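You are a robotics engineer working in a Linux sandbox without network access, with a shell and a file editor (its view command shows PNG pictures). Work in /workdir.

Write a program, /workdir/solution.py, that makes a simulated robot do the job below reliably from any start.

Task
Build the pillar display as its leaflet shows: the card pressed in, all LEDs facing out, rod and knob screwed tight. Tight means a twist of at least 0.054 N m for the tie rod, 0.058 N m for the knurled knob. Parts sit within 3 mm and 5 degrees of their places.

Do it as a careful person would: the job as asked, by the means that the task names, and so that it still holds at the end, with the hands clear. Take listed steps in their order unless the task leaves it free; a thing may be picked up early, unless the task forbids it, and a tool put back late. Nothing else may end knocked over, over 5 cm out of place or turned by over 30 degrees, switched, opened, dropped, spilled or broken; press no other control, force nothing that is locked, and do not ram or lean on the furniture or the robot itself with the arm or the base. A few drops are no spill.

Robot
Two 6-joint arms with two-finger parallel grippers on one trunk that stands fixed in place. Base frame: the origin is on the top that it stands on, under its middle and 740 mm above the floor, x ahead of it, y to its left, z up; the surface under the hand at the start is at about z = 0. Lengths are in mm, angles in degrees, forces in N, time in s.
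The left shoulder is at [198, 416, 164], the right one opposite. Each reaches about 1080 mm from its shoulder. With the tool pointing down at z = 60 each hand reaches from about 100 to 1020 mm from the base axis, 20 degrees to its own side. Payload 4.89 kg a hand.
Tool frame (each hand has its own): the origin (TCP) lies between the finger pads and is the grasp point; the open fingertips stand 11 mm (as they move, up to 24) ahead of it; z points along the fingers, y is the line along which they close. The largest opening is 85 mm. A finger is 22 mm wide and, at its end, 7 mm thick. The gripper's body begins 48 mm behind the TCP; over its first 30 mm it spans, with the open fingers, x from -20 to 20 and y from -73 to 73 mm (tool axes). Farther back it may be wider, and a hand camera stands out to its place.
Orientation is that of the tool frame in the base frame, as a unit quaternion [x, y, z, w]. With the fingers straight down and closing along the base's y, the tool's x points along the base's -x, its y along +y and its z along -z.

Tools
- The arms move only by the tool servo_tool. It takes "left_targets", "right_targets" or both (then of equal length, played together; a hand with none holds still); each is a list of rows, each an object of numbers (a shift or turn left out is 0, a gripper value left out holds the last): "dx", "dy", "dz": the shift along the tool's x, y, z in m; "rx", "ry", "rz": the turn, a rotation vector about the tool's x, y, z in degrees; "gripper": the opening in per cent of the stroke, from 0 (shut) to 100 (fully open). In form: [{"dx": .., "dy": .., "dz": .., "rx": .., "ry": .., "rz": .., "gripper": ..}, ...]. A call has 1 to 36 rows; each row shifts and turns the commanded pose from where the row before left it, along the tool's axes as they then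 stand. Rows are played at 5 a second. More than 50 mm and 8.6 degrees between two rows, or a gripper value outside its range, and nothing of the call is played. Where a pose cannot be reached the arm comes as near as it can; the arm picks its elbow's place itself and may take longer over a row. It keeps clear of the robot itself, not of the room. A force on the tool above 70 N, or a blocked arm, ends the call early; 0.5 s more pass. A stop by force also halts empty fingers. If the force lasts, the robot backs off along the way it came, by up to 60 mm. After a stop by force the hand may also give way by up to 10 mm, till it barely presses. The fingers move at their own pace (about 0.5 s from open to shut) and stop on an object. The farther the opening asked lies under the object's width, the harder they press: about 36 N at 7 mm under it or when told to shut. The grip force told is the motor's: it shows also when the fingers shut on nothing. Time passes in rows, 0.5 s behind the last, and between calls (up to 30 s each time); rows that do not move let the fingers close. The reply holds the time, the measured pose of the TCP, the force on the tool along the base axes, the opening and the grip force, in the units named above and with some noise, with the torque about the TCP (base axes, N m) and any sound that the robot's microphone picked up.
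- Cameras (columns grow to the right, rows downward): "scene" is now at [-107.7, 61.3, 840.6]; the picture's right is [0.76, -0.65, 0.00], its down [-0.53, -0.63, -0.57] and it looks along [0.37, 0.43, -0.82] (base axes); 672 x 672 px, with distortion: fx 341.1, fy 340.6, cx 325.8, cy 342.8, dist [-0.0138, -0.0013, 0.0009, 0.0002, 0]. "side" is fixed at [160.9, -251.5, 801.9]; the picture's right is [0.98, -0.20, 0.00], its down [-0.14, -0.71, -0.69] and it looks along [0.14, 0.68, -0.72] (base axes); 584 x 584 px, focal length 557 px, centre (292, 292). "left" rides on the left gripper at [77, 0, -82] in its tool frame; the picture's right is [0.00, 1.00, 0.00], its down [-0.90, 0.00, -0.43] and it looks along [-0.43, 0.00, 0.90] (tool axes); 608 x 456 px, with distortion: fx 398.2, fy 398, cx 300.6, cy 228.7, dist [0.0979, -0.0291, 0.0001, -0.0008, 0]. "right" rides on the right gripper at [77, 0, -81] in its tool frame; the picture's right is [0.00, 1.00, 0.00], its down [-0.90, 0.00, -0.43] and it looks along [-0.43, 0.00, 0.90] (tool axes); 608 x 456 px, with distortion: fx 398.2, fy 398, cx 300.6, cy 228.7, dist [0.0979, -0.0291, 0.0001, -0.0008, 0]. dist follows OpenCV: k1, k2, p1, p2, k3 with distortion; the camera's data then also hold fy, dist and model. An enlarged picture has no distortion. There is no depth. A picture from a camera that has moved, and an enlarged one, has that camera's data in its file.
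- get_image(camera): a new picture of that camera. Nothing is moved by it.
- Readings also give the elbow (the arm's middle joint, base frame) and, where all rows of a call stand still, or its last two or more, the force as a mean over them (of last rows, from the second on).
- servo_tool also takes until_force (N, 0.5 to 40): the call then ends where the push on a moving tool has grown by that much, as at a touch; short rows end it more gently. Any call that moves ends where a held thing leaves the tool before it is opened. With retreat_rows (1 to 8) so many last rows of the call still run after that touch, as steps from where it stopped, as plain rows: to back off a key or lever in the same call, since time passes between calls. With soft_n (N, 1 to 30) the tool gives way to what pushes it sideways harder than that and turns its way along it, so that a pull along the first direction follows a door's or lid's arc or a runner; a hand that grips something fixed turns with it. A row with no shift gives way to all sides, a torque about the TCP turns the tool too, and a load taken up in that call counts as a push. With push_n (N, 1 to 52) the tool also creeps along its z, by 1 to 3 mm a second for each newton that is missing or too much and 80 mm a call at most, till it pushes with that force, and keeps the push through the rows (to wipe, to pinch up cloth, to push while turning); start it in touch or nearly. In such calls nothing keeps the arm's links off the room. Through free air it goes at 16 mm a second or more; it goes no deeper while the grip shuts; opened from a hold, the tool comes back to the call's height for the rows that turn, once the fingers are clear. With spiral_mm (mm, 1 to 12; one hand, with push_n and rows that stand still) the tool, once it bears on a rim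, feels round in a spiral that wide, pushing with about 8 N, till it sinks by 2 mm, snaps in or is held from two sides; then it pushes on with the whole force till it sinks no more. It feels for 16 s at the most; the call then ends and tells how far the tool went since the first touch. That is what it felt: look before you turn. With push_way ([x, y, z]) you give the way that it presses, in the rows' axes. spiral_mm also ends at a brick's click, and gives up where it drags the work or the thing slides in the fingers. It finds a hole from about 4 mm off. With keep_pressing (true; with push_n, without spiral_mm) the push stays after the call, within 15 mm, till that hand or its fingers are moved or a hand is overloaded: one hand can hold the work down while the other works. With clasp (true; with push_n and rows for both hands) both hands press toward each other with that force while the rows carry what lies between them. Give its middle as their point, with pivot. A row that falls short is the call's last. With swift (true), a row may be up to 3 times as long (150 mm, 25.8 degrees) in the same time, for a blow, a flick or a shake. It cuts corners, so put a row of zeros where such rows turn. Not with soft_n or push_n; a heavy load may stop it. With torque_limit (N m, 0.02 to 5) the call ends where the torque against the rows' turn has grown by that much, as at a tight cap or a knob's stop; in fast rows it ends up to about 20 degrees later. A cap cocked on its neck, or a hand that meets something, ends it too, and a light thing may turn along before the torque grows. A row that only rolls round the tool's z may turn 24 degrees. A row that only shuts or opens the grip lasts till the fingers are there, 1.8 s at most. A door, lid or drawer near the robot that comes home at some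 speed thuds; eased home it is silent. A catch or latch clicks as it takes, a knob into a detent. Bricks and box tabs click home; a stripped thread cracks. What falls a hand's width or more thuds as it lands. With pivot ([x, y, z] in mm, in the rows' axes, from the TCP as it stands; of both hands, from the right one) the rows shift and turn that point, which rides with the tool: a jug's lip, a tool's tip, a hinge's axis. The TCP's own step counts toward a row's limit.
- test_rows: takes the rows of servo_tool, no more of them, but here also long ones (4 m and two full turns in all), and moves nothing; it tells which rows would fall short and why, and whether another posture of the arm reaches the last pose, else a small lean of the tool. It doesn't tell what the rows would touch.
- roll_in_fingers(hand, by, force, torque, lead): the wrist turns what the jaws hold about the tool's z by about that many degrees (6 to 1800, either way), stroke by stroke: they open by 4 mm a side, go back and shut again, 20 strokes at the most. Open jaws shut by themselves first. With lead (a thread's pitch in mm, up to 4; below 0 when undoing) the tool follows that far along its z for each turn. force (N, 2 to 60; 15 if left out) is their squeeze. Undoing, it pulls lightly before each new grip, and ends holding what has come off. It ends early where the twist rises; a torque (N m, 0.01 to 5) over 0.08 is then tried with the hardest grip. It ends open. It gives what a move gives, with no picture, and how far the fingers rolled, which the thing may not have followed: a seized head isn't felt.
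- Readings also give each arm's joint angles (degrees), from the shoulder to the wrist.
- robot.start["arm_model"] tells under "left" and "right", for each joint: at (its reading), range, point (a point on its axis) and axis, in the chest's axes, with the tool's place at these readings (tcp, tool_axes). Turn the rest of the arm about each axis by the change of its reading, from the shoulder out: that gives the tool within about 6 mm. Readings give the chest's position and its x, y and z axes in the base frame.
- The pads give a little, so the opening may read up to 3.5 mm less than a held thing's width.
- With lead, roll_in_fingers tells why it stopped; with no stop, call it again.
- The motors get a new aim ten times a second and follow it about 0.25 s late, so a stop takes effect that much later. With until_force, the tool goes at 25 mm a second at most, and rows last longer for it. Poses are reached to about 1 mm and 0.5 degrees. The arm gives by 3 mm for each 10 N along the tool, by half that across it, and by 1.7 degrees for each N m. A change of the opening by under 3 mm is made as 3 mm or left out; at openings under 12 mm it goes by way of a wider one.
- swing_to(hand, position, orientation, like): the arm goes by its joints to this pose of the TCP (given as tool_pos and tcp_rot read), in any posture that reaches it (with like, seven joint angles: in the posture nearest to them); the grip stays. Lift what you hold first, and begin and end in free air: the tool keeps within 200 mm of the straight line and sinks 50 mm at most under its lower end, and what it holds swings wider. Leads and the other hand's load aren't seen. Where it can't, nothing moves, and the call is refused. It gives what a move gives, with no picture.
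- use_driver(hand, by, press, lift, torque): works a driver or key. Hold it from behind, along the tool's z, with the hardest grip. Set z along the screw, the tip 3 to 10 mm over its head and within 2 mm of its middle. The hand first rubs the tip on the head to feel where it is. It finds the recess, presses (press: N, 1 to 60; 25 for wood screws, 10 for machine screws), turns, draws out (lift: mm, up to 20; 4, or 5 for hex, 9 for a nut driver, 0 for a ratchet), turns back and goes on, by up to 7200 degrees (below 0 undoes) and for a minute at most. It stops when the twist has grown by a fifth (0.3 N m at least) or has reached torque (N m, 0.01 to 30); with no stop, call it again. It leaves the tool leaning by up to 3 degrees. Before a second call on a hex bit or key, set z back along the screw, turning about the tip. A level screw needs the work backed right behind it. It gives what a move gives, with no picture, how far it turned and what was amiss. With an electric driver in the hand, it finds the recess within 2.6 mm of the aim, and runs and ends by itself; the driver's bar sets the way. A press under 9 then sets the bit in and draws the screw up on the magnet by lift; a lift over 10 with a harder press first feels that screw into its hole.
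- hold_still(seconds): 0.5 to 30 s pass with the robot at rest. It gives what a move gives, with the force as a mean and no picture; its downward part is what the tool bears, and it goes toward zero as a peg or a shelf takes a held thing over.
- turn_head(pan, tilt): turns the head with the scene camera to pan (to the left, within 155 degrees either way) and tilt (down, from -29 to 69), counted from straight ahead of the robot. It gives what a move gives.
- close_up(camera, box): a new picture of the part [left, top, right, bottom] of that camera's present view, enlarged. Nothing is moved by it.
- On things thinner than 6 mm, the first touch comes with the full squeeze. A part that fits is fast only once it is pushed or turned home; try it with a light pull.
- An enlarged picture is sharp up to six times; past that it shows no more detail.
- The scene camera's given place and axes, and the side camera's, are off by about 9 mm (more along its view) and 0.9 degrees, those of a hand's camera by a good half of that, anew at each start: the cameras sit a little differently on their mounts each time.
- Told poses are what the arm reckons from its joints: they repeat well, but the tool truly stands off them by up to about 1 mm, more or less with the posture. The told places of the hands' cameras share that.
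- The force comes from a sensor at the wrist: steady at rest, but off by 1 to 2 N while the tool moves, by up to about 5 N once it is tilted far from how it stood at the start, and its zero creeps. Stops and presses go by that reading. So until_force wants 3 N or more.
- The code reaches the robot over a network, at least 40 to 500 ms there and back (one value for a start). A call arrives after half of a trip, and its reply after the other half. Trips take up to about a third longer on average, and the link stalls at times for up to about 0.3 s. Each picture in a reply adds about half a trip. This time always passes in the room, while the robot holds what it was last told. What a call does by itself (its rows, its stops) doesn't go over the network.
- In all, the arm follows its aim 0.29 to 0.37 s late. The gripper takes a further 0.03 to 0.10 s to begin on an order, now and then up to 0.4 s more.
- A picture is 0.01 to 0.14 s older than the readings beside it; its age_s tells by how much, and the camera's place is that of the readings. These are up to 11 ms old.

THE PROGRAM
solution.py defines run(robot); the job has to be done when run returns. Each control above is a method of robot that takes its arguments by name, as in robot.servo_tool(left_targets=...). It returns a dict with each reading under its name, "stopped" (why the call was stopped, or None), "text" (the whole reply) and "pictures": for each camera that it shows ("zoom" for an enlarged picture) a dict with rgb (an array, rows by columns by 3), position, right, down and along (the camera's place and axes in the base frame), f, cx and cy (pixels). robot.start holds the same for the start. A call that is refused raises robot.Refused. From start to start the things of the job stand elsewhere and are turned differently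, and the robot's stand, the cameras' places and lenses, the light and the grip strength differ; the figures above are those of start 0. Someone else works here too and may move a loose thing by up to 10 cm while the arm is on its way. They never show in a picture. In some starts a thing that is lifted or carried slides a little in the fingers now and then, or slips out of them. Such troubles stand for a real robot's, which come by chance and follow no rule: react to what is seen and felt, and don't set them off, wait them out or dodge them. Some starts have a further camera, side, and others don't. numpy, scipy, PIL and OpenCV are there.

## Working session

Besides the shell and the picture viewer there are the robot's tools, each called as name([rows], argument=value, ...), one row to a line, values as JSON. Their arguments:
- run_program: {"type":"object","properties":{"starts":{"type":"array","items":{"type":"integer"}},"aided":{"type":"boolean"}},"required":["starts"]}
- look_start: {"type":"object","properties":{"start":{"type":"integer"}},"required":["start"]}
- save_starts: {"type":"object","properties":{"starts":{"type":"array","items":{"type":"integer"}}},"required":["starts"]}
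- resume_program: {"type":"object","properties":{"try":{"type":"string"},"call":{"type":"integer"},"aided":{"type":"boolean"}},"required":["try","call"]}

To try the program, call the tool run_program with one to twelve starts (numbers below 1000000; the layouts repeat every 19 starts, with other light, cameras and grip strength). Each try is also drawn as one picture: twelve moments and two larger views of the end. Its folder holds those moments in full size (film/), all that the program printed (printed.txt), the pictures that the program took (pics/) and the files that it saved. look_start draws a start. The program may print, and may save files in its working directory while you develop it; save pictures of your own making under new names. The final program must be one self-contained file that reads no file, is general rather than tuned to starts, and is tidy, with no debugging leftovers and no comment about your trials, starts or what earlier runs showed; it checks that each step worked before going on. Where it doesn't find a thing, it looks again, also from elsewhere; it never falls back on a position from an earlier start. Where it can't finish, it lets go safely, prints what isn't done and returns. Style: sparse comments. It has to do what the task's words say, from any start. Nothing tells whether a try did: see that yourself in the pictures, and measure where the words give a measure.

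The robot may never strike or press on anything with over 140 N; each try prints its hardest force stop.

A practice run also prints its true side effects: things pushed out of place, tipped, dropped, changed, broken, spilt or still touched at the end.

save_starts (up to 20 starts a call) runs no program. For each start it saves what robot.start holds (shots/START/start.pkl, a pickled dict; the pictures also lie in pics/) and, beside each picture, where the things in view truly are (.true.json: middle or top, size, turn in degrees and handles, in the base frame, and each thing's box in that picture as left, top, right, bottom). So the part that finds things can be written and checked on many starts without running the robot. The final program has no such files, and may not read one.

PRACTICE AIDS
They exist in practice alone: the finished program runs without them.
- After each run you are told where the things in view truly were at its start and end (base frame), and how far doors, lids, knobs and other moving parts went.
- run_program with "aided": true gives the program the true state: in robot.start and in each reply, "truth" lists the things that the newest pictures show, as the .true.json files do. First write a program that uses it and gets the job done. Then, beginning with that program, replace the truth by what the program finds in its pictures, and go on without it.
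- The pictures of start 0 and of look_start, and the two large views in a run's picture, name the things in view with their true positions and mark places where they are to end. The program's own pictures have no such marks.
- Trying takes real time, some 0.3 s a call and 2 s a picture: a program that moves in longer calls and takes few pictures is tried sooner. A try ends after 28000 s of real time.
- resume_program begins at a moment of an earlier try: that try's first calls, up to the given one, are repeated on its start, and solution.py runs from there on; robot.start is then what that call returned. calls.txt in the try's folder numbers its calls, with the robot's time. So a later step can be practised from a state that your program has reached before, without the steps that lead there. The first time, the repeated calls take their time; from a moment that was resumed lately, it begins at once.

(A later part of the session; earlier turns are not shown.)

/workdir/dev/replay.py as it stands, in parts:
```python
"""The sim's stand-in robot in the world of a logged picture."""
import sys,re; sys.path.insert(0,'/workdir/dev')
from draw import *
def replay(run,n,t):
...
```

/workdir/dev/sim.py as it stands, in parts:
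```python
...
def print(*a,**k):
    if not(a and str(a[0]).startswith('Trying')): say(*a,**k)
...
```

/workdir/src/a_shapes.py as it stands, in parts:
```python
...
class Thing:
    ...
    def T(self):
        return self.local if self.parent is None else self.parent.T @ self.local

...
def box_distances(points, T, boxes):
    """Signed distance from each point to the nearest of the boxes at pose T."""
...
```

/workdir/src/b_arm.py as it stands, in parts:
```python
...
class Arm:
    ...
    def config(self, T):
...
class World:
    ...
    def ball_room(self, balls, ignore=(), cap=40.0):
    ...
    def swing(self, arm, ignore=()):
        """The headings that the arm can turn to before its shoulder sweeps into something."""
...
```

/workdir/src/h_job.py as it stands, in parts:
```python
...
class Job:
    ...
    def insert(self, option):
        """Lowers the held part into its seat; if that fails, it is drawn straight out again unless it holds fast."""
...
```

```bash
cd /workdir && grep -l "out of reach" runs/0[2-4]*/trace.txt | while read f; do echo $f; grep "out of reach" $f | cut -c1-420 | head -3; done; grep -n "grip(" src/*.py; grep -l "leant on" runs/*/trace.txt
```

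```text
runs/034_start45/trace.txt
235.8 r 10 {} [289.4 220.2 271.8] 14.8 [0.1, -0.3, -0.2]   {'right hand out of reach, approached as far as the arm can': 'row 4 (row 4: the arm would meet the other arm; short by 7.0 mm and 0.0 degrees)', "right joints allow a turn about the tool's z of": [120.0, 0.0]}
runs/038_start64/trace.txt
982.9 r 23 {} [418.9 -94.6 207.2] 27.3 [-7.4, 0.2, 3.4]   {'right hand out of reach, approached as far as the arm can': 'row 20 (row 20: joint 6 at its end (1 is at the shoulder); short by 1.0 mm and 5.0 degrees)', "right joints allow a turn about the tool's z of": [0.0, -350.0]}
runs/038_start71/trace.txt
1246.2 l 23 {} [211.7  72.3 208.6] 28.1 [2.2, 1.3, -0.1]   {'left hand out of reach, approached as far as the arm can': 'row 19 (row 19: joint 6 at its end (1 is at the shoulder); short by 2.0 mm and 4.0 degrees)', "left joints allow a turn about the tool's z of": [0.0, -350.0]}
1266.2 l 23 {} [211.4  74.  209.8] 28.1 [1.2, 0.4, 3.4]   {'left hand out of reach, approached as far as the arm can': 'row 19 (row 19: joint 6 at its end (1 is at the shoulder); short by 1.0 mm and 4.0 degrees)', "left joints allow a turn about the tool's z of": [0.0, -350.0]}
1286.0 l 23 {} [211.1  73.4 209.8] 28.1 [0.3, 0.8, 3.2]   {'left hand out of reach, approached as far as the arm can': 'row 19 (row 19: joint 6 at its end (1 is at the shoulder); short by 1.0 mm and 4.0 degrees)', "left joints allow a turn about the tool's z of": [0.0, -350.0]}
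runs/043_start78/trace.txt
3270.5 r 36 {} [  66.7 -319.   649.6] 30.7 [-5.0, 2.3, 1.6]   {'right hand out of reach, approached as far as the arm can': "row 15 (row 15: the arm would meet the robot's body; short by 12.0 mm and 0.0 degrees)", "right joints allow a turn about the tool's z of": [0.0, -10.0], 'stops so far': '1, the hardest at 70 N'}
5362.1 r 29 {} [ 123.6 -231.6  623. ] 30.7 [-4.7, 1.1, 1.5]   {'right hand out of reach, approached as far as the arm can': "row 13 (row 13: the arm would meet the robot's body; short by 6.0 mm and 0.0 degrees)", "right joints allow a turn about the tool's z of": [0.0, -80.0], 'stops so far': '1, the hardest at 70 N'}
12387.9 r 30 {} [  76.5 -279.2  629.4] 30.7 [-4.4, -1.2, 1.9]   {'right hand out of reach, approached as far as the arm can': "row 16 (row 16: the arm would meet the robot's body; short by 41.0 mm and 0.0 degrees)", "right joints allow a turn about the tool's z of": [0.0, -110.0], 'stops so far': '1, the hardest at 70 N'}
runs/043_start80/trace.txt
6347.2 r 36 {} [391.1  37.7 374.3] 84.3 [1.9, -1.0, -2.7]   {'right hand out of reach, approached as far as the arm can': "row 31 (row 31: the arm would meet the robot's body; short by 16.0 mm and 7.0 degrees)", "right joints allow a turn about the tool's z of": [270.0, -70.0]}
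6358.1 r 29 {} [373.3  20.5 361.2] 84.3 [1.4, -1.0, -2.5]   {'right hand out of reach, approached as far as the arm can': "row 6 (row 6: the arm would meet the robot's body; short by 38.0 mm and 0.0 degrees)", "right joints allow a turn about the tool's z of": [90.0, -10.0]}
6359.8 r 24 {} [373.5  20.6 361. ] 84.3 [1.2, -1.3, -2.4]   {'right hand out of reach, approached as far as the arm can': "row 1 (row 1: the arm would meet the robot's body; short by 42.0 mm and 0.0 degrees)", "right joints allow a turn about the tool's z of": [90.0, -10.0]}
src/f_rig.py:118:    def grip(self, arm, opening):
src/g_sight.py:214:        self.rig.grip(arm, 85)
src/h_job.py:48:            self.rig.grip(arm, 85)
src/h_job.py:50:        self.rig.grip(arm, grasp.width + SPARE)
src/h_job.py:65:            self.rig.grip(arm, 0)
src/h_job.py:69:            self.rig.grip(arm, grasp.width + SPARE)
src/h_job.py:112:        self.rig.grip(arm, option.grasp.width + LOOSE)
src/h_job.py:158:            self.rig.grip(arm, 0)
src/h_job.py:283:        self.rig.grip(arm, option.grasp.width + LOOSE)
src/h_job.py:286:        self.rig.grip(arm, 0)
src/h_job.py:313:        self.rig.grip(arm, option.grasp.width + LOOSE)
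src/h_job.py:420:            self.rig.grip(arm, option.grasp.width + LOOSE)
src/h_job.py:431:                self.rig.grip(arm, arm.opening + LOOSE)
runs/034_start45/trace.txt
runs/036_start49/trace.txt
runs/037_start49/trace.txt
runs/038_start64/trace.txt
runs/038_start68/trace.txt
runs/039_start64/trace.txt
runs/040_start58/trace.txt
runs/040_start68/trace.txt
runs/043_start68/trace.txt
runs/044_start103/trace.txt
runs/045_start58/trace.txt
runs/045_start68/trace.txt
runs/045_start71/trace.txt
```

```bash
cd /workdir && cat src/g_sight.py
```

```text
# ---------------------------------------------------------------- looking

class Moved(Trouble):
    """A thing was found in a new place, so the plan has to be made anew."""


class Missing(Trouble):
    """A part is not where it was thought to be."""


class Hopeless(Trouble):
    """Trying again would not help."""


def aimed(point, yaw, tilt, side, distance):
    """The tool pose at which the hand's camera has the point in its picture, clear of the fingers."""
    seen = MOUNT[:3, 3] + distance * turn(y=-19)[:3, 2]
    return flat(*point[:2], yaw, point[2]) @ DOWN @ turn(x=side) @ turn(y=tilt) @ shift(*-seen)


def extent(things):
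    return np.concatenate([t.corners() for t in things])


class Sight:
    """Finds the things and keeps their places up to date."""

    def __init__(self, rig, planner):
        self.rig, self.world, self.planner = rig, rig.world, planner
        self.kit = {kind: Thing(kind, np.eye(4)) for kind in TOPS}
        self.stock = stock(self.kit['holder'], self.kit['rack'])
        self.views, self.ends, self.unchecked, self.refuted = [], None, set(), []
        self.sought = {thing: (0.0, None) for thing in self.kit.values()}

    def family(self, thing):
        return [thing] + [t for t in self.stock + list(self.kit.values()) if t.parent is thing]

    def standing(self):
        return [t for t in self.kit.values() if t in self.world.things and t.parent is None and not t.astray]

    def firm(self, thing):
        """A thing and those parts on it that have no play to speak of."""
        return [t for t in self.family(thing) if t is thing or (thing.kind == 'base' and t.kind != 'module')]

    def others(self, *things):
        return [t for t in self.world.things if t not in things and not isinstance(t.parent, Arm)]

    def match(self, view, things, frame, but=()):
        return Match(view, things, frame, self.others(*things, *but))

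    def hunt(self, views, part, place):
        return Hunt(views, part, place, self.others(part), self.world.fixed[:1])

    def trust(self, thing, T):
        """Less than 1 for a place at which the thing was looked for in vain."""
        return 0.85 ** sum(t is thing and gap(T, at)[0] < 15 for t, at in self.refuted)

    def vacant(self, thing, T):
        others = [t for t in self.standing() if t is not thing and t not in self.sought]
        return all(box_distances(T[:3, 3], t.T, t.shape.boxes) > 5 for t in others)

    def spot(self, view, thing, centre=None):
        """The likeliest place of a thing in a view, as (score, pose); a score of 1 is a plain find."""
        far, left, right = self.ends
        centre, reach = (view.T[:2, 3], 520) if centre is None else (centre, 260)
        region = ((max(centre[0] - reach, 0), min(centre[0] + reach, far)), (centre[1] - reach, centre[1] + reach))
        found = [(score * self.trust(thing, T), T) for score, T in detect(view, thing, self.family(thing)[1:], region)
                 if self.vacant(thing, T)]
        return max(found, key=lambda f: f[0], default=(0.0, None))

    def admit(self, thing, T):
        thing.attach(None, T)
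        self.unchecked.add(thing)
        self.world.things += [t for t in self.family(thing) if t not in self.world.things]

    def accept(self, thing):
        """Ends the search for a thing; what was thought to stand in the same place is sought afresh."""
        self.admit(thing, self.sought.pop(thing)[1])
        for other, (score, T) in self.sought.items():
            if score and not self.vacant(other, T):
                self.sought[other] = (0.0, None)

    def scan(self, view, centre=None):
        """Keeps the likeliest place so far of each thing that is sought; the arms keep clear of a fair guess."""
        self.views.append(view)
        for thing, (best, _) in self.sought.items():
            score, T = self.spot(view, thing, centre) if best < 1.1 else (0, None)
            note('spot', thing.kind, len(self.views), f'{score:.2f}', T[:2, 3].round(), round(yaw_of(T))) if score > 0.5 else 0  # DBG
            if score > best:
                self.sought[thing] = score, T
                if score > 0.35 and (thing in self.unchecked or thing not in self.world.things):
                    self.admit(thing, T)

    def survey(self):
        """Looks round from high up; the shoulders stay as they are until it is known what stands near them."""
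        for side in (1, -1):
            centres = [(330, side * y) for y in (-150, 200, 560)]
            whole, *parts = self.rig.head_pictures(45 * side, centres)
            self.views.append(whole)
            self.ends = table_ends(self.views)
            for view, centre in zip(parts, centres):
                self.scan(view, centre)
        for pitch, lean in ((-20, 0), (-10, 27), (-10, -27), (22, -30), (22, 0), (22, 30)):
            for arm in self.world.arms:
                heading = arm.config(arm.T)[0]
                poses = arm.pose(np.array([(heading, reach, 720, math.radians(pitch), math.radians(lean), 0)
                                           for reach in range(300, 541, 40)]))
                for T in sorted(poses, key=lambda T: abs(T[0, 3] - 380)):
                    with suppress(Trouble):
                        self.rig.travel(arm, T, effort=0)
                        self.scan(self.rig.picture(arm))
                        break
            self.ends = table_ends(self.views)
            self.world.fixed = walls(self.ends)
        note('survey', len(self.views), np.round(self.ends), *[f'{t.kind} {s:.2f}' for t, (s, T) in self.sought.items()])  # DBG
        self.world.fixed.append((np.eye(4), box(500, 3000, 0, 270, 950)[None]))
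        while self.sought:
            self.locate(max(self.sought, key=lambda thing: self.sought[thing][0]), enough=0.85)
        self.fence()

    def fence(self):
        things = self.standing()
        y = self.kit['base'].T[1, 3]
        leaflet = find_leaflet(self.views, things, ((200, self.ends[0]), (y - 550, y + 550)))
        note('leaflet', None if leaflet is None else np.round([*apply(leaflet, (97, 0, 0))[:2], yaw_of(leaflet) - 90]))  # DBG
        self.world.fence(shift(extent(things)[:, 0].max() + 20, y) if leaflet is None else leaflet, self.ends)

    def around(self, point, distances, near=None):
        """Poses that look at a point, each with a cost; those turned like near are liked best."""
        poses = []
        for yaw, tilt, side, distance in itertools.product(range(0, 360, 30), (-8, 8, 24), (0, 20, -20), distances):
            T = aimed(point, yaw, tilt, side, distance)
            cost = abs(tilt - 8) / 12 + abs(side) / 8 + (distance - distances[0]) / 50
            poses.append((cost + (0 if near is None else gap(near, T)[1] / 25), T))
        return poses

    def vantage(self, arms, things, poses):
        """Takes one of the arms to one of the poses from which the things show well; returns that arm."""
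        choices = []
        for arm in arms:
            costs = self.planner.rate(arm, [[T] for _, T in poses], arm.opening, load=self.rig.load(arm))
            costs += [cost + 4 * (not arm.calibrated) for cost, _ in poses]
            for k in np.argsort(costs)[:10]:
                if costs[k] < np.inf:
                    count = len(self.match(self.rig.view(arm, poses[k][1]), things, np.eye(4)).points) if things else 1
                    choices.append((costs[k] - 7 * math.log(count + 1), arm, poses[k][1]))
        choices.sort(key=lambda choice: choice[0])
        for effort, some in ((1, choices), (2, choices[:3])):
            for _, arm, T in some:
                with suppress(NoWay):
                    self.rig.travel(arm, T, effort)
                    return arm
        raise NoWay('no place to look from')

    def locate(self, thing, arms=None, enough=1.05):
        """Searches the table for a thing, beginning where it was last seen and ending close by the shoulders."""
        arms, known = arms or self.world.arms, thing in self.world.things
        self.sought.setdefault(thing, (0.0, None))
        sure = [t for t in self.standing() if t not in self.sought] or arms
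        middle = np.mean([t.T[:2, 3] for t in ([thing] if known and thing not in self.unchecked else sure)], 0)
        spots = [(thing.T[:2, 3] + (d, d), arms, thing.T[:2, 3]) for d in (0, 70, -70) if known]
        for xs, ys, teams in (((200, 480), range(-600, 901, 250), [arms]),
                              ((130, 340), range(-725, 901, 250), [[arm] for arm in arms])):
            spots += [(p, team, None) for p in sorted(itertools.product(xs, ys), key=lambda p: norm(p - middle))
                      for team in teams]
        for k, (spot, team, centre) in enumerate(spots):
            if self.sought[thing][0] > max(0.75, enough - 0.05 * k):
                return self.accept(thing)
            with suppress(NoWay):
                self.scan(self.rig.picture(self.vantage(team, [], self.around([*spot, 0], (470, 540)))), centre)
                note('locate', thing.kind, np.round(spot), f'{self.sought[thing][0]:.2f}', view=self.views[-1])  # DBG
        del self.sought[thing]
        raise (Missing if thing.kind in SEATS else Trouble)(f'the {thing.kind} was not found')

    def fit(self, view, thing, reach=12.0, loose=0.0):
        turning = thing.kind != 'knob'
        match = self.match(view, self.firm(thing), level(thing.T)).search((reach, reach, 0, 0, 0, 4 * turning))
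        return match.refine((6, 6, 0.7 * turning + 6 * loose, loose, loose, 4 * turning))

    def look(self, arms, thing, near=None, poses=()):
        """Measures where a thing stands on the table."""
        family, before = self.firm(thing), thing.T
        middle = extent(family).mean(0)
        distance = 170 + 0.8 * np.ptp(extent(family), axis=0).max()
        arm = self.vantage(arms, family, list(poses) + [
            (cost + 6, T) for cost, T in self.around(middle, (distance, distance + 70), near)])
        if not arm.calibrated:
            self.calibrate(arm)
            return self.look([arm], thing, near, poses)
        match = self.fit(self.rig.picture(arm, extent(family), 26), thing)
        if match.support() < 0.75:
            match = max(match, self.fit(match.view, thing, 24.0), key=Match.support)
        note('look', thing.kind, f'{match.weaker_support():.2f}', match=match)  # DBG
        good = match.support() > 0.45 and match.weaker_support() > 0.33
        if good and thing in self.unchecked:
            support, thing.local = orient(match.view, thing, self.family(thing)[1:], level(match.T), 2.0)
            match = self.fit(match.view, thing, 3.0)
            good = support > 0.33 or match.support() > 0.75
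        if not good:
            self.refuted.append((thing, before))
            self.locate(thing, arms)
            raise Moved(f'the {thing.kind} has to be looked at again')
        thing.local = match.T
        self.unchecked.discard(thing)
        if gap(before, thing.T)[0] > 15 or gap(before, thing.T)[1] > 15:
            raise Moved(f'the {thing.kind} stands otherwise than it was thought to')

    def calibrate(self, arm):
        """Finds how the hand's camera sits on its mount, from views of one thing from several sides."""
        if arm.calibrated:
            return
        self.rig.grip(arm, 85)
        plans = []
        for thing in (t for t in self.standing() if t.kind != 'knob'):
            middle = apply(thing.T, (0, 0, 30))
            heading = math.degrees(arm.config(shift(*middle) @ DOWN)[0])
            wishes = [[aimed(middle, heading + roll + more, tilt + lean, side, distance + back)
                       for back in (0, 50, 110) for more in (0, 25, -25) for lean in (0, -18, 14) for side in (0, 18, -18)]
                      for roll, tilt, distance in ((-110, 5, 250), (-55, 20, 420), (0, 0, 240), (55, 20, 420), (110, 5, 250))]
            costs = [self.planner.rate(arm, np.array(w)[:, None], 85) + np.arange(len(w)) / 12 for w in wishes]
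            poses = [w[c.argmin()] for w, c in zip(wishes, costs) if c.min() < np.inf]
            plans.append((sum(min(c.min(), 25) for c in costs) + 12 * (thing.kind != 'base'), thing, poses))
        _, thing, poses = min(plans, key=lambda p: p[0])
        views = []
        for T in poses:
            with suppress(NoWay):
                self.rig.travel(arm, T)
                views.append(self.rig.picture(arm, thing.corners(), 45))
        arm.calibrated = self.find_eye(arm, thing, views)
        if not arm.calibrated:
            self.refuted.append((thing, thing.T))
            self.locate(thing)
            raise Trouble(f'the {arm.name} camera could not be set up')

    def find_eye(self, arm, thing, views):
        """Fits the camera's place on its mount and the thing's place on the table to the views together."""
        def residuals(v):
            arm.eye = twist(v[:6])
            errors = [m.errors(m.pixels(np.r_[v[6:9], 0, 0, v[9]]))[m.fits] / m.scale / math.sqrt(m.fits.sum())
                      for m in matches]
            return np.concatenate([e / 0.1 for e in errors] + [v / (5, 5, 8, 0.6, 0.6, 0.6, 30, 30, 0.3, 10)])
        tries, before = [], thing.T
        for depth in (0, 8, -8, 16, -16):
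            arm.eye = shift(z=depth)
            tries.append([self.fit(view, thing, 22, 1.0) for view in views])
        matches = max(tries, key=lambda found: sum(m.support() ** 2 for m in found))
        for least, reach in ((2, 8), (3, 4), (3, 0)):
            [note('cal', thing.kind, match=m) for m in matches if reach == 0]  # DBG
            matches = [m for m in matches if m.support() > 0.55]
            if len(matches) < least:
                break
            v = least_squares(residuals, np.zeros(10)).x
            error = 0.1 * norm(residuals(v)[:-10]) / math.sqrt(len(matches))
            thing.local = level(thing.T) @ flat(*v[[6, 7, 9]])
            note('eye', arm.name, len(matches), v, f'{error:.2f}')  # DBG
            if reach == 0 and error < 0.7:
                return True
            matches = [self.fit(view, thing, reach, 0.3) for view in views]
        arm.eye, thing.local = np.eye(4), before
        return False

    def pinpoint(self, arm, part):
        """Measures a part by itself, from close above."""
        leaning, turning, found = part.kind == 'rod', not part.shape.rounds, []
        view, before = self.rig.picture(arm, part.corners(), 90 if leaning else 25), part.T
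        if part.views:
            hunt = self.hunt(part.views + [view], part, before[:2, 3])
            score, T = hunt.settle(before, False)
            near = self.match(hunt.views[-1], [Thing(part.kind, T)], T, [part]).refine((1, 1, 1, 0, 0, 0))
            note('pin2', part.kind, f'{score:.2f}', untwist(inv(before) @ T), truth(part), match=near)  # DBG
            if near.support() < 0.25 or gap(before, T)[0] > 8:
                raise Missing(f'the {part.kind} is not where it was seen')
            return part.attach(part.parent, near.change @ T)
        for angle in (0, 180) if part.kind == 'module' else (0,):
            part.attach(part.parent, before @ turn(z=angle))
            for reach in ((0, 0, 0, 10, 10, 0), (0, 0, 0, 2, 2, 0)) if leaning else ((3, 3, 0, 0, 0, 0),):
                match = self.match(view, [part], part.T @ shift(z=24 if part.parent else 0)).search(reach)
                match.refine((0.6, 0.6, 0.5, 3, 3, 0) if leaning else (2, 2, 0.4, 0.5, 0.3, 2 * turning))
                part.attach(part.parent, match.change @ part.T)
            facing = 2 * greenness(view, [part]) if part.kind == 'module' else 0
            found.append((match.support() + facing, match.support(), part.T))
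            note('pin', part.kind, f'{facing:.2f}', untwist(inv(before) @ part.T), truth(part), match=match)  # DBG
        _, support, T = max(found, key=lambda f: f[0])
        part.attach(part.parent, T)
        if (support < (0.55 if leaning else 0.4) or part.kind in ('card', 'rod') and tint(view, part) == 0
                or part.kind == 'knob' and hole_shows([view], T @ end_for_end(part)) > 0.1):
            part.attach(part.parent, before)
            raise Missing(f'the {part.kind} is not where it was seen')
        if gap(before, T)[1] > 4.5:
            raise Moved(f'the {part.kind} stands otherwise than it was thought to')

    def in_hand(self, arm):
        """Measures how the held part has slid and swung in the fingers; if it has, against two backgrounds."""
        part, views = arm.held, []
        while True:
            views.append(self.rig.picture(arm, np.concatenate([part.corners(), part.corners() - SAG * UP]), 20))
            views[-1].screens.pop()
            T = swung(views[-1], part, arm) if part.kind == 'cap' else hanging(views, part, arm)
            higher = raised(arm.aim, 45)
            note('hand', part.kind, len(views), untwist(inv(part.T) @ T), truth(part, T), match=Match(views[-1], [part], part.T), extra=dict(opening=arm.opening, gripped=arm.gripped))  # DBG
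            cramped = self.world.room(arm, higher, arm.opening, load=self.rig.load(arm))[0] < 0
            if len(views) == 2 or max(gap(T, part.T)) < 1.5 or cramped:
                break
            self.rig.move(arm, higher, 15)
        arm.gripped, arm.slid = arm.opening, max(arm.slid + (part.T - T)[2, 3], 0)
        part.attach(arm, T)

    def seated(self, arm, part):
        """Whether a part that was just let go shows in its place."""
        match = self.match(self.rig.picture(arm, part.corners(), 25), [part], part.T @ shift(z=part.shape.height))
        match.search((2, 2, 0, 0, 0, 0)).refine((1.5, 1.5, 1, 0.5, 0.5, 1.0 * (not part.shape.rounds)))
        note('seated', part.kind, truth(part), match=match)  # DBG
        return match.support() > 0.4 and abs(match.x[2]) < 2.5

    def has_moved(self, arm, thing):
        """Whether what the hand's camera sees of a thing plainly differs from where it should be."""
        match = self.match(self.rig.picture(arm), self.firm(thing), level(thing.T))
        match.search((4, 4, 0, 0, 0, 0)).refine((2, 2, 1, 0.3, 0.3, 1))
        note('there', thing.kind, match=match)  # DBG
        return len(match.points) > 60 and match.support() < 0.25

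    def surround(self, point, distance, offsets, points=None):
        """Pictures of a point, with the camera as near as may be to these offsets from above it."""
        views, arm = [], None
        for offset in offsets:
            poses = [(cost + norm((T @ MOUNT)[:2, 3] - point[:2] - offset) / (distance / 25), T)
                     for cost, T in self.around(point, (distance, distance + 60), arm and arm.T)]
            with suppress(NoWay):
                arm = self.vantage([a for a in self.world.arms if a.calibrated], [], poses)
                views.append(self.rig.picture(arm, points))
        return views

    def follow(self, views):
        """Takes in shifts of the things on the table, such as a falling part causes."""
        for thing in self.standing():
            def best_fit():
                return max((self.fit(view, thing) for view in views), key=lambda m: m.fits.sum() * m.support())
            before, match = thing.local, best_fit()
            if match.support() < 0.45 and len(match.points) > 40:
                score, T = max((self.spot(view, thing, before[:2, 3]) for view in views), key=lambda f: f[0])
                if score > 0.7:
                    self.admit(thing, T)
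                    match = best_fit()
            thing.local = match.T if match.support() > 0.55 and max(gap(match.T, before)) > 2 else before
            note('follow', thing.kind, f'{match.support():.2f}', untwist(inv(before) @ thing.T)) if thing.local is not before else 0  # DBG

    def sightings(self, part, place, likely, sides):
        """Looks for a part round a place, first from afar and then from near; yields (score, pose, views)."""
        views = self.surround(np.r_[place, 20], 400, 170 * np.r_[sides, [(0, 0)]])
        if len(views) < 2:
            return
        self.follow(views)
        found = self.hunt(views, part, place).candidates(likely)
        note('far', part.kind, np.round(place), *[f'{s:.2f}' for s, _ in found[:3]], view=views[-1], more=views)  # DBG
        while found and found[0][0] > 0.2:
            middle = apply(found[0][1], part.shape.bounds.mean(0))
            same = [norm(apply(T, part.shape.bounds.mean(0)) - middle) < 30 for _, T in found]
            seeds = [T for (_, T), near in zip(found, same) if near][:6]
            found = [f for f, near in zip(found, same) if not near and f[0] > 0.3]
            ghost = Thing(part.kind, seeds[0])
            self.world.things.append(ghost)
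            try:
                frame = np.r_[lattice(*np.add.outer(middle, (-45, 45))), ghost.corners()]
                close = self.surround(middle, 260, 95 * sides, frame)
            finally:
                self.world.things.remove(ghost)
            close = close if len(close) > 2 else close + views
            score, T = self.hunt(close, part, middle[:2]).candidates(seeds)[0]
            note('near', part.kind, f'{score:.2f}', truth(part, T), view=close[0], more=close, pose=T)  # DBG
            yield score * self.trust(part, T), T, close

    def search(self, part, places, likely):
        """Looks for a fallen part round each of the places in turn; gives its pose and the views that show it."""
        best = (0.0, None, [])
        for k, place in enumerate(places + places[:1]):
            sides = np.array([turn(z=a + 60 * k)[:2, 0] for a in (0, 120, 240)])
            for sighting in self.sightings(part, place, likely, sides):
                best = max(best, sighting, key=lambda s: s[0])
                if best[0] > 0.3:
                    break
            if best[0] > max(0.26 - 0.03 * k, 0.17):
                return best[1:]
        raise Hopeless(f'the fallen {part.kind} was not found')

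    def free_spots(self, part, length=0.0):
        """Bare places on the mat with room for a part, the nearest to the base first."""
        middle, radius = self.kit['base'].T[:2, 3], max(norm(part.shape.bounds[1, :2]) + 30, length + 15)
        plan, mat, _ = bare_mat(self.views, [(c - 400, c + 400) for c in middle], 10)
        bare = cv2.erode((mat > 0.6).astype(np.uint8), np.ones((2 * round(radius / 10) + 1,) * 2), borderValue=0)
        points = plan.points[::2, ::2][bare[::2, ::2] > 0]
        balls = np.c_[points + radius * UP, np.full(len(points), radius)][:, None]
        points = points[self.world.ball_room(balls, [part]) > 0, :2]
        spots = []
        for point in sorted(points, key=lambda p: norm(p - middle) + 2 * self.planner.inset(shift(*p))):
            spots += [point] if all(norm(point - spot) > 50 for spot in spots) else []
        return spots[:16]
```

```bash
cd /workdir && for f in $(grep -l "leant on" runs/0[34]*/trace.txt); do echo $f; grep "leant on" $f | sed -E 's/^([0-9.]+ . [0-9]+ \{[^}]*\} \[[^]]*\] [0-9.]+).*(the [a-z ]+ leant on something, up to [0-9]+ N).*/\1 \2/' | head -4; done
```

```text
runs/034_start45/trace.txt
691.1 r 13 {} [ 296.1 -497.2  313.2] 85.2 the right upper arm leant on something, up to 29 N
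695.1 r 15 {} [ 274.7 -435.8  184.7] 85.2 the right upper arm leant on something, up to 22 N
741.7 r 12 {} [ 272.8 -558.6  313.2] 85.2 the right upper arm leant on something, up to 50 N
744.8 r 11 {} [ 331.7 -537.9  303.1] 85.2 the right upper arm leant on something, up to 10 N
runs/036_start49/trace.txt
104.5 l 15 {} [326.4 627.4 207.5] 85.2 the left upper arm leant on something, up to 13 N
110.5 l 15 {} [311.  368.5 263.4] 85.2 the left upper arm leant on something, up to 12 N
runs/037_start49/trace.txt
97.4 l 13 {} [348.  565.7 172.4] 85.2 the left upper arm leant on something, up to 21 N
103.0 l 21 {} [310.4 372.8 263.6] 85.2 the left upper arm leant on something, up to 19 N
107.3 l 15 {} [325.9 627.7 206.9] 85.2 the left upper arm leant on something, up to 6 N
113.3 l 15 {} [313.4 369.6 263.1] 85.2 the left upper arm leant on something, up to 4 N
runs/038_start64/trace.txt
91.3 r 32 {} [ 509.6 -747.8  517.2] 85.3 the right upper arm leant on something, up to 10 N
runs/038_start68/trace.txt
78.7 l 13 {} [357.1 560.9 172.1] 85.2 the left upper arm leant on something, up to 6 N
87.6 l 36 {} [308.8 378.2 264.6] 85.2 the left upper arm leant on something, up to 5 N
runs/039_start64/trace.txt
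98.0 r 11 {} [ 399.3 -959.1  730.8] 85.3 the right upper arm leant on something, up to 7 N
runs/040_start58/trace.txt
878.9 r 33 {} [306.8 -19.7 260.4] 34.0 the right upper arm leant on something, up to 8 N
936.5 r 26 {} [306.7 -17.9 261. ] 34.0 the right upper arm leant on something, up to 7 N
992.6 r 26 {} [307.8 -17.6 259.2] 34.0 the right upper arm leant on something, up to 7 N
1049.0 r 25 {} [306.9 -18.1 262.1] 34.0 the right upper arm leant on something, up to 7 N
runs/040_start68/trace.txt
87.1 l 13 {} [357.8 561.4 172.4] 85.2 the left upper arm leant on something, up to 6 N
96.1 l 36 {} [308.9 378.  264.1] 85.2 the left upper arm leant on something, up to 6 N
runs/043_start68/trace.txt
116.8 l 13 {} [356.9 560.  172.6] 85.2 the left upper arm leant on something, up to 6 N
128.8 l 36 {} [308.  377.6 264.5] 85.2 the left upper arm leant on something, up to 5 N
runs/044_start103/trace.txt
97.4 l 8 {} [346.4 632.3 332.4] 85.2 the left upper arm leant on something, up to 15 N
102.8 l 23 {} [283.2 606.3 172.7] 85.2 the left upper arm leant on something, up to 8 N
122.7 l 27 {} [408.4 712.9 214.3] 85.2 the left upper arm leant on something, up to 5 N
132.6 l 14 {} [311.8 407.7 266.2] 85.2 the left upper arm leant on something, up to 4 N
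runs/045_start58/trace.txt
1021.3 r 16 {} [ 328.5 -102.8  256.4] 34.0 the right upper arm leant on something, up to 6 N
runs/045_start68/trace.txt
103.8 l 13 {} [357.  560.4 172. ] 85.2 the left upper arm leant on something, up to 7 N
114.9 l 36 {} [308.7 377.3 264.3] 85.2 the left upper arm leant on something, up to 6 N
runs/045_start71/trace.txt
668.9 l 1 {} [262.1  90.4 171. ] 52.4 the left wrist leant on something, up to 432 N
677.2 l 34 {} [291.4 264.5 174.7] 57.2 the left wrist leant on something, up to 346 N
```

```bash
cd /workdir && export OMP_NUM_THREADS=1 OPENBLAS_NUM_THREADS=1 && grep -v " cal " runs/044_start103/log.txt | awk '$1<220' | cut -c1-170; awk '$1>75 && $1<140' runs/044_start103/trace.txt | cut -c1-110; ls runs/044_start103/film runs/044_start103/dbg | head -40
```

```text
1 spot holder 2 0.59 [277.  23.] -88
1 spot knob 2 0.51 [82.  2.] 0
1 spot holder 3 0.60 [278.  23.] -90
1 spot cap 3 1.21 [372. 200.] 58
1 spot knob 3 1.05 [510. 432.] 0
1 spot knob 4 1.10 [510. 432.] 0
13 spot holder 6 0.63 [277.  30.] -89
30 spot rack 10 1.01 [317. 399.] -80
35 spot holder 11 0.99 [385. 758.] -87
41 spot rack 12 1.14 [314. 405.] -78
58 spot holder 15 0.57 [297.  28.] -90
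63 spot base 16 0.53 [454.  21.] 75
69 spot base 17 1.22 [237. 645.] 174
69 spot holder 17 0.55 [384. 755.] 94
74 spot holder 18 0.70 [295.  21.] -87
78 spot holder 19 1.05 [383. 756.] -86
82 survey 20 [ 740. 1150. -830.] base 1.22 holder 1.05 rack 1.14 cap 1.21 knob 1.10
82 leaflet [612. 682. -92.]
103 eye left 5 [ 2.94 -0.13 -1.55  0.08  0.23  0.16  3.62 -4.22 -0.03 -0.21] 0.18
103 eye left 5 [ 2.95 -0.11 -1.57  0.08  0.23  0.16 -0.01  0.01 -0.02 -0.01] 0.18
103 eye left 5 [ 2.95 -0.11 -1.56  0.08  0.23  0.16  0.    0.   -0.02 -0.  ] 0.18
116 look rack n=60 s=0.62 [-5.35 -1.31  0.06  0.    0.   -0.07] #6
116 orient rack 0 0.68 0.73
116 orient rack 180 0.55 0.50
123 look holder n=88 s=0.82 [-5.01 -1.52 -0.03  0.    0.   -0.08] #7
123 orient holder 0 0.58 0.58
123 orient holder 180 0.46 0.18
123 leaflet [607. 680. -90.]
123 room [58.72 12.34] [0. 0.]
133 look rack n=68 s=0.93 [ 0.16  0.3  -0.08  0.    0.    0.02] #8
137 pin module 0.95 [0.57 0.23 0.34 0.2  0.11 0.11]  n=163 s=0.76 [0.62 0.15 0.34 0.2  0.11 0.11] #9
137 pin module -0.90 [   1.89    0.38    0.19   -0.      0.46 -179.87]  n=175 s=0.58 [-1.89 -0.25  0.19 -0.29 -0.    0.13] #10
143 seize module False 13.3 [-0.71  0.   -0.6   0.13  0.23  0.1 ] [-0.53  0.13 -0.21]
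150 slide rack [58.72 12.34] [59.3 13. ]
156 look rack n=69 s=0.89 [ 0.56 -1.7  -0.15  0.    0.    0.13] #11
156 room [0. 0.] [0. 0.]
156 choose card left 4.4 base [ 0. 17. 36.] 7 22
163 look holder n=87 s=0.96 [ 0.2   0.06  0.07  0.    0.   -0.  ] #12
169 pin card 0.00 [-1.18  1.3  -0.17 -0.01  0.12 -0.51]  n=131 s=0.84 [-1.13  1.3  -0.17 -0.01  0.12 -0.51] #13
175 seize card False 7.2 [ 0.21  0.02  0.77  0.21 -0.09 -0.1 ] [-1.98  0.39 -0.39]
177 hand card 1 [ 0.1   0.   -0.18  0.   -0.11  0.  ]  n=112 s=0.00 [0. 0. 0. 0. 0. 0.] #14
191 look base n=206 s=0.93 [-0.34 -0.14 -0.14  0.    0.    0.02] #15
191 orient base 0 0.93 0.93
191 orient base 90 0.82 0.36
191 orient base 180 0.79 0.24
191 orient base 270 0.79 0.24
191 hand card 1 [ 0.24 -0.    0.15 -0.   -0.34 -0.  ]  n=112 s=0.00 [0. 0. 0. 0. 0. 0.] #16
196 over card [0 0] [-0.09 -0.17 10.71  0.   -0.19 -0.11]
199 touch card True [-0.43  0.04  2.53  0.12  0.04 -0.01] [1.9 0.2 1.5] 
199 there base n=190 s=0.83 [-0.    0.02 -0.11 -0.04 -0.01  0.03] #17
201 card 15 -0.6 snap [ 1.9 -0.5  1.8]
203 card -0.5 [1.8 0.3 2. ]
206 choose rod left 0.0 base [ 0.  0. 26.] 12 0
212 look holder n=87 s=0.95 [-0.17  0.27 -0.22  0.    0.    0.09] #18
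216 pin rod 0.00 [ 1.78  1.09  0.31  1.66 -2.37 -0.  ]  n=100 s=0.72 [ 0.14 -0.    0.1   0.02 -0.06  0.  ] #19
78.1 l 8 {} [385.8 618.9 525.9] 85.2 [-2.5, -0.3, -2.1]   {"left joints allow a turn about the tool's z of": [
82.2 r 9 {} [234.   77.2 525.8] 85.2 [-0.2, -2.0, 0.5]   {"right joints allow a turn about the tool's z of": [
88.9 l 15 {} [279.1 595.8 170.8] 85.2 [-1.3, 0.2, -1.5]   {"left joints allow a turn about the tool's z of": [
91.2 l 7 {} [325.2 577.8 331.4] 85.2 [-1.9, 0.0, -1.8]   {"left joints allow a turn about the tool's z of": [1
94.9 l 14 {} [270.7 591.8 161.4] 85.2 [-0.9, 0.2, -1.1]   {"left joints allow a turn about the tool's z of": [
97.4 l 8 {} [346.4 632.3 332.4] 85.2 [-1.7, 0.1, -0.4]   {"left joints allow a turn about the tool's z of": [2
102.8 l 23 {} [283.2 606.3 172.7] 85.2 [-1.6, 0.2, -1.4]   {"left joints allow a turn about the tool's z of": 
114.5 l 36 {} [312.  405.8 266. ] 85.2 [-0.6, 0.4, -0.3]   {"left joints allow a turn about the tool's z of": 
116.0 l 4 {} [312.1 405.9 266.1] 85.2 [-0.9, 0.5, -0.3]   {"left joints allow a turn about the tool's z of": [
122.7 l 27 {} [408.4 712.9 214.3] 85.2 [-0.6, -0.4, -0.3]   {"left joints allow a turn about the tool's z of":
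132.6 l 14 {} [311.8 407.7 266.2] 85.2 [-0.4, 0.3, 0.3]   {"left joints allow a turn about the tool's z of": [
134.1 l 1 {} [311.8 407.8 266.2] 30.8 [-0.5, 0.2, 0.3]   {"left joints allow a turn about the tool's z of": [2
136.8 l 10 {} [393.3 418.8 174.6] 30.8 [-0.7, 0.2, -0.7]   {"left joints allow a turn about the tool's z of": 
138.8 l 5 {} [392.6 418.2 151.1] 30.8 [0.0, 0.3, -0.2]   {"left joints allow a turn about the tool's z of": [2
runs/044_start103/dbg:
001_cal_base.jpg
001_cal_base.pkl
002_cal_base.jpg
002_cal_base.pkl
003_cal_base.jpg
003_cal_base.pkl
004_cal_base.jpg
004_cal_base.pkl
005_cal_base.jpg
005_cal_base.pkl
006_look_rack.jpg
006_look_rack.pkl
007_look_holder.jpg
007_look_holder.pkl
008_look_rack.jpg
008_look_rack.pkl
009_pin_module.jpg
009_pin_module.pkl
010_pin_module.jpg
010_pin_module.pkl
011_look_rack.jpg
011_look_rack.pkl
012_look_holder.jpg
012_look_holder.pkl
013_pin_card.jpg
013_pin_card.pkl
014_hand_card.jpg
014_hand_card.pkl
015_look_base.jpg
015_look_base.pkl
016_hand_card.jpg
016_hand_card.pkl
017_there_base.jpg
017_there_base.pkl
018_look_holder.jpg
018_look_holder.pkl
019_pin_rod.jpg
019_pin_rod.pkl
020_hand_rod.jpg
```

```bash
cd /workdir && export OMP_NUM_THREADS=1 OPENBLAS_NUM_THREADS=1 && cat > /tmp/t6.py <<'E'
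import sys; sys.path.insert(0,'/workdir/dev')
from replay import *
def at(run,n,ts,k):
    for t in ts:
        job=replay(run,n,t+0.05); w=job.world; arm=w.arms[k]
        links=arm.links(arm.T[None])[1]
        per=[(round(float(w.ball_room(links[:,i:i+1])[0]),1)) for i in range(5)]
        near=min(w.things,key=lambda th:min(box_distances(links[0,:5,:3],th.T,th.shape.boxes)))
        print(run,t,(arm.config(arm.T)*D).round(),per,near.kind,near.T[:3,3].round(),np.degrees(w.swing(arm)).round())
at('044_start103',8,(88.9,91.2,94.9,97.4,102.8,122.7),0)
at('044_start103',5,(97.4,102.8,122.7),0)
at('045_start68',8,(103.8,),0)
E
python3 /tmp/t6.py;  grep -v " spot \| cal \| orient " runs/045_start58/log.txt | awk '$1>980 && $1<1040' | cut -c1-150;  grep -v " spot \| cal \| orient " runs/045_start68/log.txt | awk '$1<180' | cut -c1-150
```

```text
044_start103 88.9 [ 45. 276. 389.  -1.  26. -47.] [40.0, 38.7, 27.8, 40.0, 40.0] module [232. 393.   4.] [-180.   56.]
044_start103 91.2 [ 39. 368. 547.  16.  22.  -8.] [40.0, 40.0, 40.0, 40.0, 40.0] module [232. 393.   4.] [-180.   55.]
044_start103 94.9 [ 46. 246. 381.  -6.  24.  29.] [40.0, 35.8, 23.2, 40.0, 40.0] module [232. 393.   4.] [-180.   55.]
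044_start103 97.4 [ 53. 409. 562.  16.   8.  58.] [40.0, 26.4, 7.6, 40.0, 40.0] module [232. 393.   4.] [-180.   56.]
044_start103 102.8 [ 48. 284. 397.  -1.  22. 143.] [40.0, 32.8, 18.3, 40.0, 40.0] module [232. 393.   4.] [-180.   55.]
044_start103 122.7 [ 53. 430. 454.  -3.   7.  66.] [40.0, 26.0, 7.1, 40.0, 40.0] module [232. 393.   4.] [-180.   55.]
044_start103 97.4 [ 53. 409. 562.  16.   8.  58.] [40.0, 27.5, 6.5, 40.0, 40.0] module [234. 388.   4.] [-180.   55.]
044_start103 102.8 [ 48. 284. 397.  -1.  22. 143.] [40.0, 34.0, 17.0, 40.0, 40.0] module [234. 388.   4.] [-180.   55.]
044_start103 122.7 [ 53. 430. 454.  -3.   7.  66.] [40.0, 27.2, 6.0, 40.0, 40.0] module [234. 388.   4.] [-180.   55.]
045_start68 103.8 [ 47. 396. 396.  22.   3. 116.] [40.0, 25.2, 11.0, 40.0, 40.0] module [233. 382.   4.] [-180.   51.]
981 over module [0 0] [ -0.15   0.4  125.71   0.21   0.27  -0.13]
991 touch module True [ 0.28 -0.3   1.33  0.16 -0.17  0.3 ] [ 0.4  0.6 -0.3] TRUE [-37.   37.8  -0.5] tilt 0
991 there base n=181 s=0.85 [-0.07 -0.05  1.09  0.18 -0.01 -0.01] #104
994 seated module TRUE [ 1.  -0.2  0.8] tilt 0 n=60 s=0.55 [-0.3   0.06  1.22  0.11 -0.01  0.4 ] #105
994 choose cap right 3.7 base [  0.   0. 148.] 34 28
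1002 look cap 0.85 n=132 s=0.85 [-1.24  1.59  0.15  0.    0.   -0.08] #106
1007 pin cap 0.00 [ 0.18  0.38 -0.2   0.02  0.15  0.03] TRUE [-0.2 -0.1  0. ] tilt 0 n=126 s=0.81 [ 0.18  0.38 -0.2   0.02  0.15  0.03] #107
1013 seize cap False 34.0 [ 0.76  0.21  0.02 -0.09 -0.21  0.06] [0.1  1.29 0.82]
1016 hand cap 1 [ 0.24  0.34  0.28 -0.31 -0.08 -0.  ] TRUE [ 0.3 -1.   0.4] tilt 0 n=99 s=0.00 [0. 0. 0. 0. 0. 0.] #108
1021 INJECT drop cap [ 328. -103.  256.]
1025 dropped cap [ 323.27 -103.37  216.61]
1028 trouble injected
82 survey 20 [ 690. 1100. -870.] base 1.29 holder 1.05 rack 1.28 cap 1.20 knob 1.09
82 leaflet [582. 577. -90.]
104 eye left 5 [ 2.63 -1.43 -4.08  0.42  0.23 -0.14  0.31  7.85  0.02  0.14] 0.18
104 eye left 5 [ 2.62 -1.43 -4.08  0.42  0.23 -0.13 -0.    0.    0.02 -0.01] 0.18
104 eye left 5 [ 2.63 -1.44 -4.08  0.42  0.23 -0.14  0.   -0.    0.02  0.01] 0.18
117 look rack 0.61 n=63 s=0.63 [4.07 4.71 0.32 0.   0.   0.5 ] #6
122 look holder 0.62 n=105 s=0.76 [-0.93 -6.39  0.65  0.    0.   -0.28] #7
122 leaflet [572. 577. -90.]
122 room [44.57 -6.23] [0. 0.]
131 look rack 0.85 n=74 s=0.95 [0.28 0.22 0.17 0.   0.   0.02] #8
135 pin module 1.00 [0.84 0.04 0.41 0.38 0.21 0.16] TRUE [-0.5 -0.1 -0.6] tilt 0 n=151 s=0.70 [ 0.93 -0.12  0.41  0.38  0.21  0.16] #9
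135 pin module -0.87 [   3.36    0.06    0.05    0.02    0.6  -179.73] TRUE [ 2.8  0.1 -0.2] tilt 0 n=162 s=0.59 [-3.35  0.1   0.05 -0.38  0.01  0.27]
142 seize module False 13.2 [-0.54 -0.1   1.02 -0.02  0.1  -0.22] [-0.14 -0.5   0.87]
149 slide rack [44.57 -6.23] [46.5 -5.5]
156 look rack 0.79 n=69 s=0.95 [ 1.14 -2.19  0.4   0.    0.    0.19] #11
156 room [0. 0.] [0. 0.]
156 choose card left 7.9 base [ 0. 17. 36.] 7 16
166 look holder 0.89 n=75 s=0.95 [-0.17 -0.09  0.15  0.    0.   -0.01] #12
172 pin card 0.00 [ 0.61  1.12 -0.02 -0.41 -0.09  0.31] TRUE [-0.4 -1.   0.4] tilt 1 n=137 s=0.75 [ 0.58  1.29 -0.02 -0.41 -0.09  0.31] #13
179 seize card False 6.7 [-0.09  0.32  0.09 -0.28 -0.01 -0.18] [-2.8   0.17  1.16]
```

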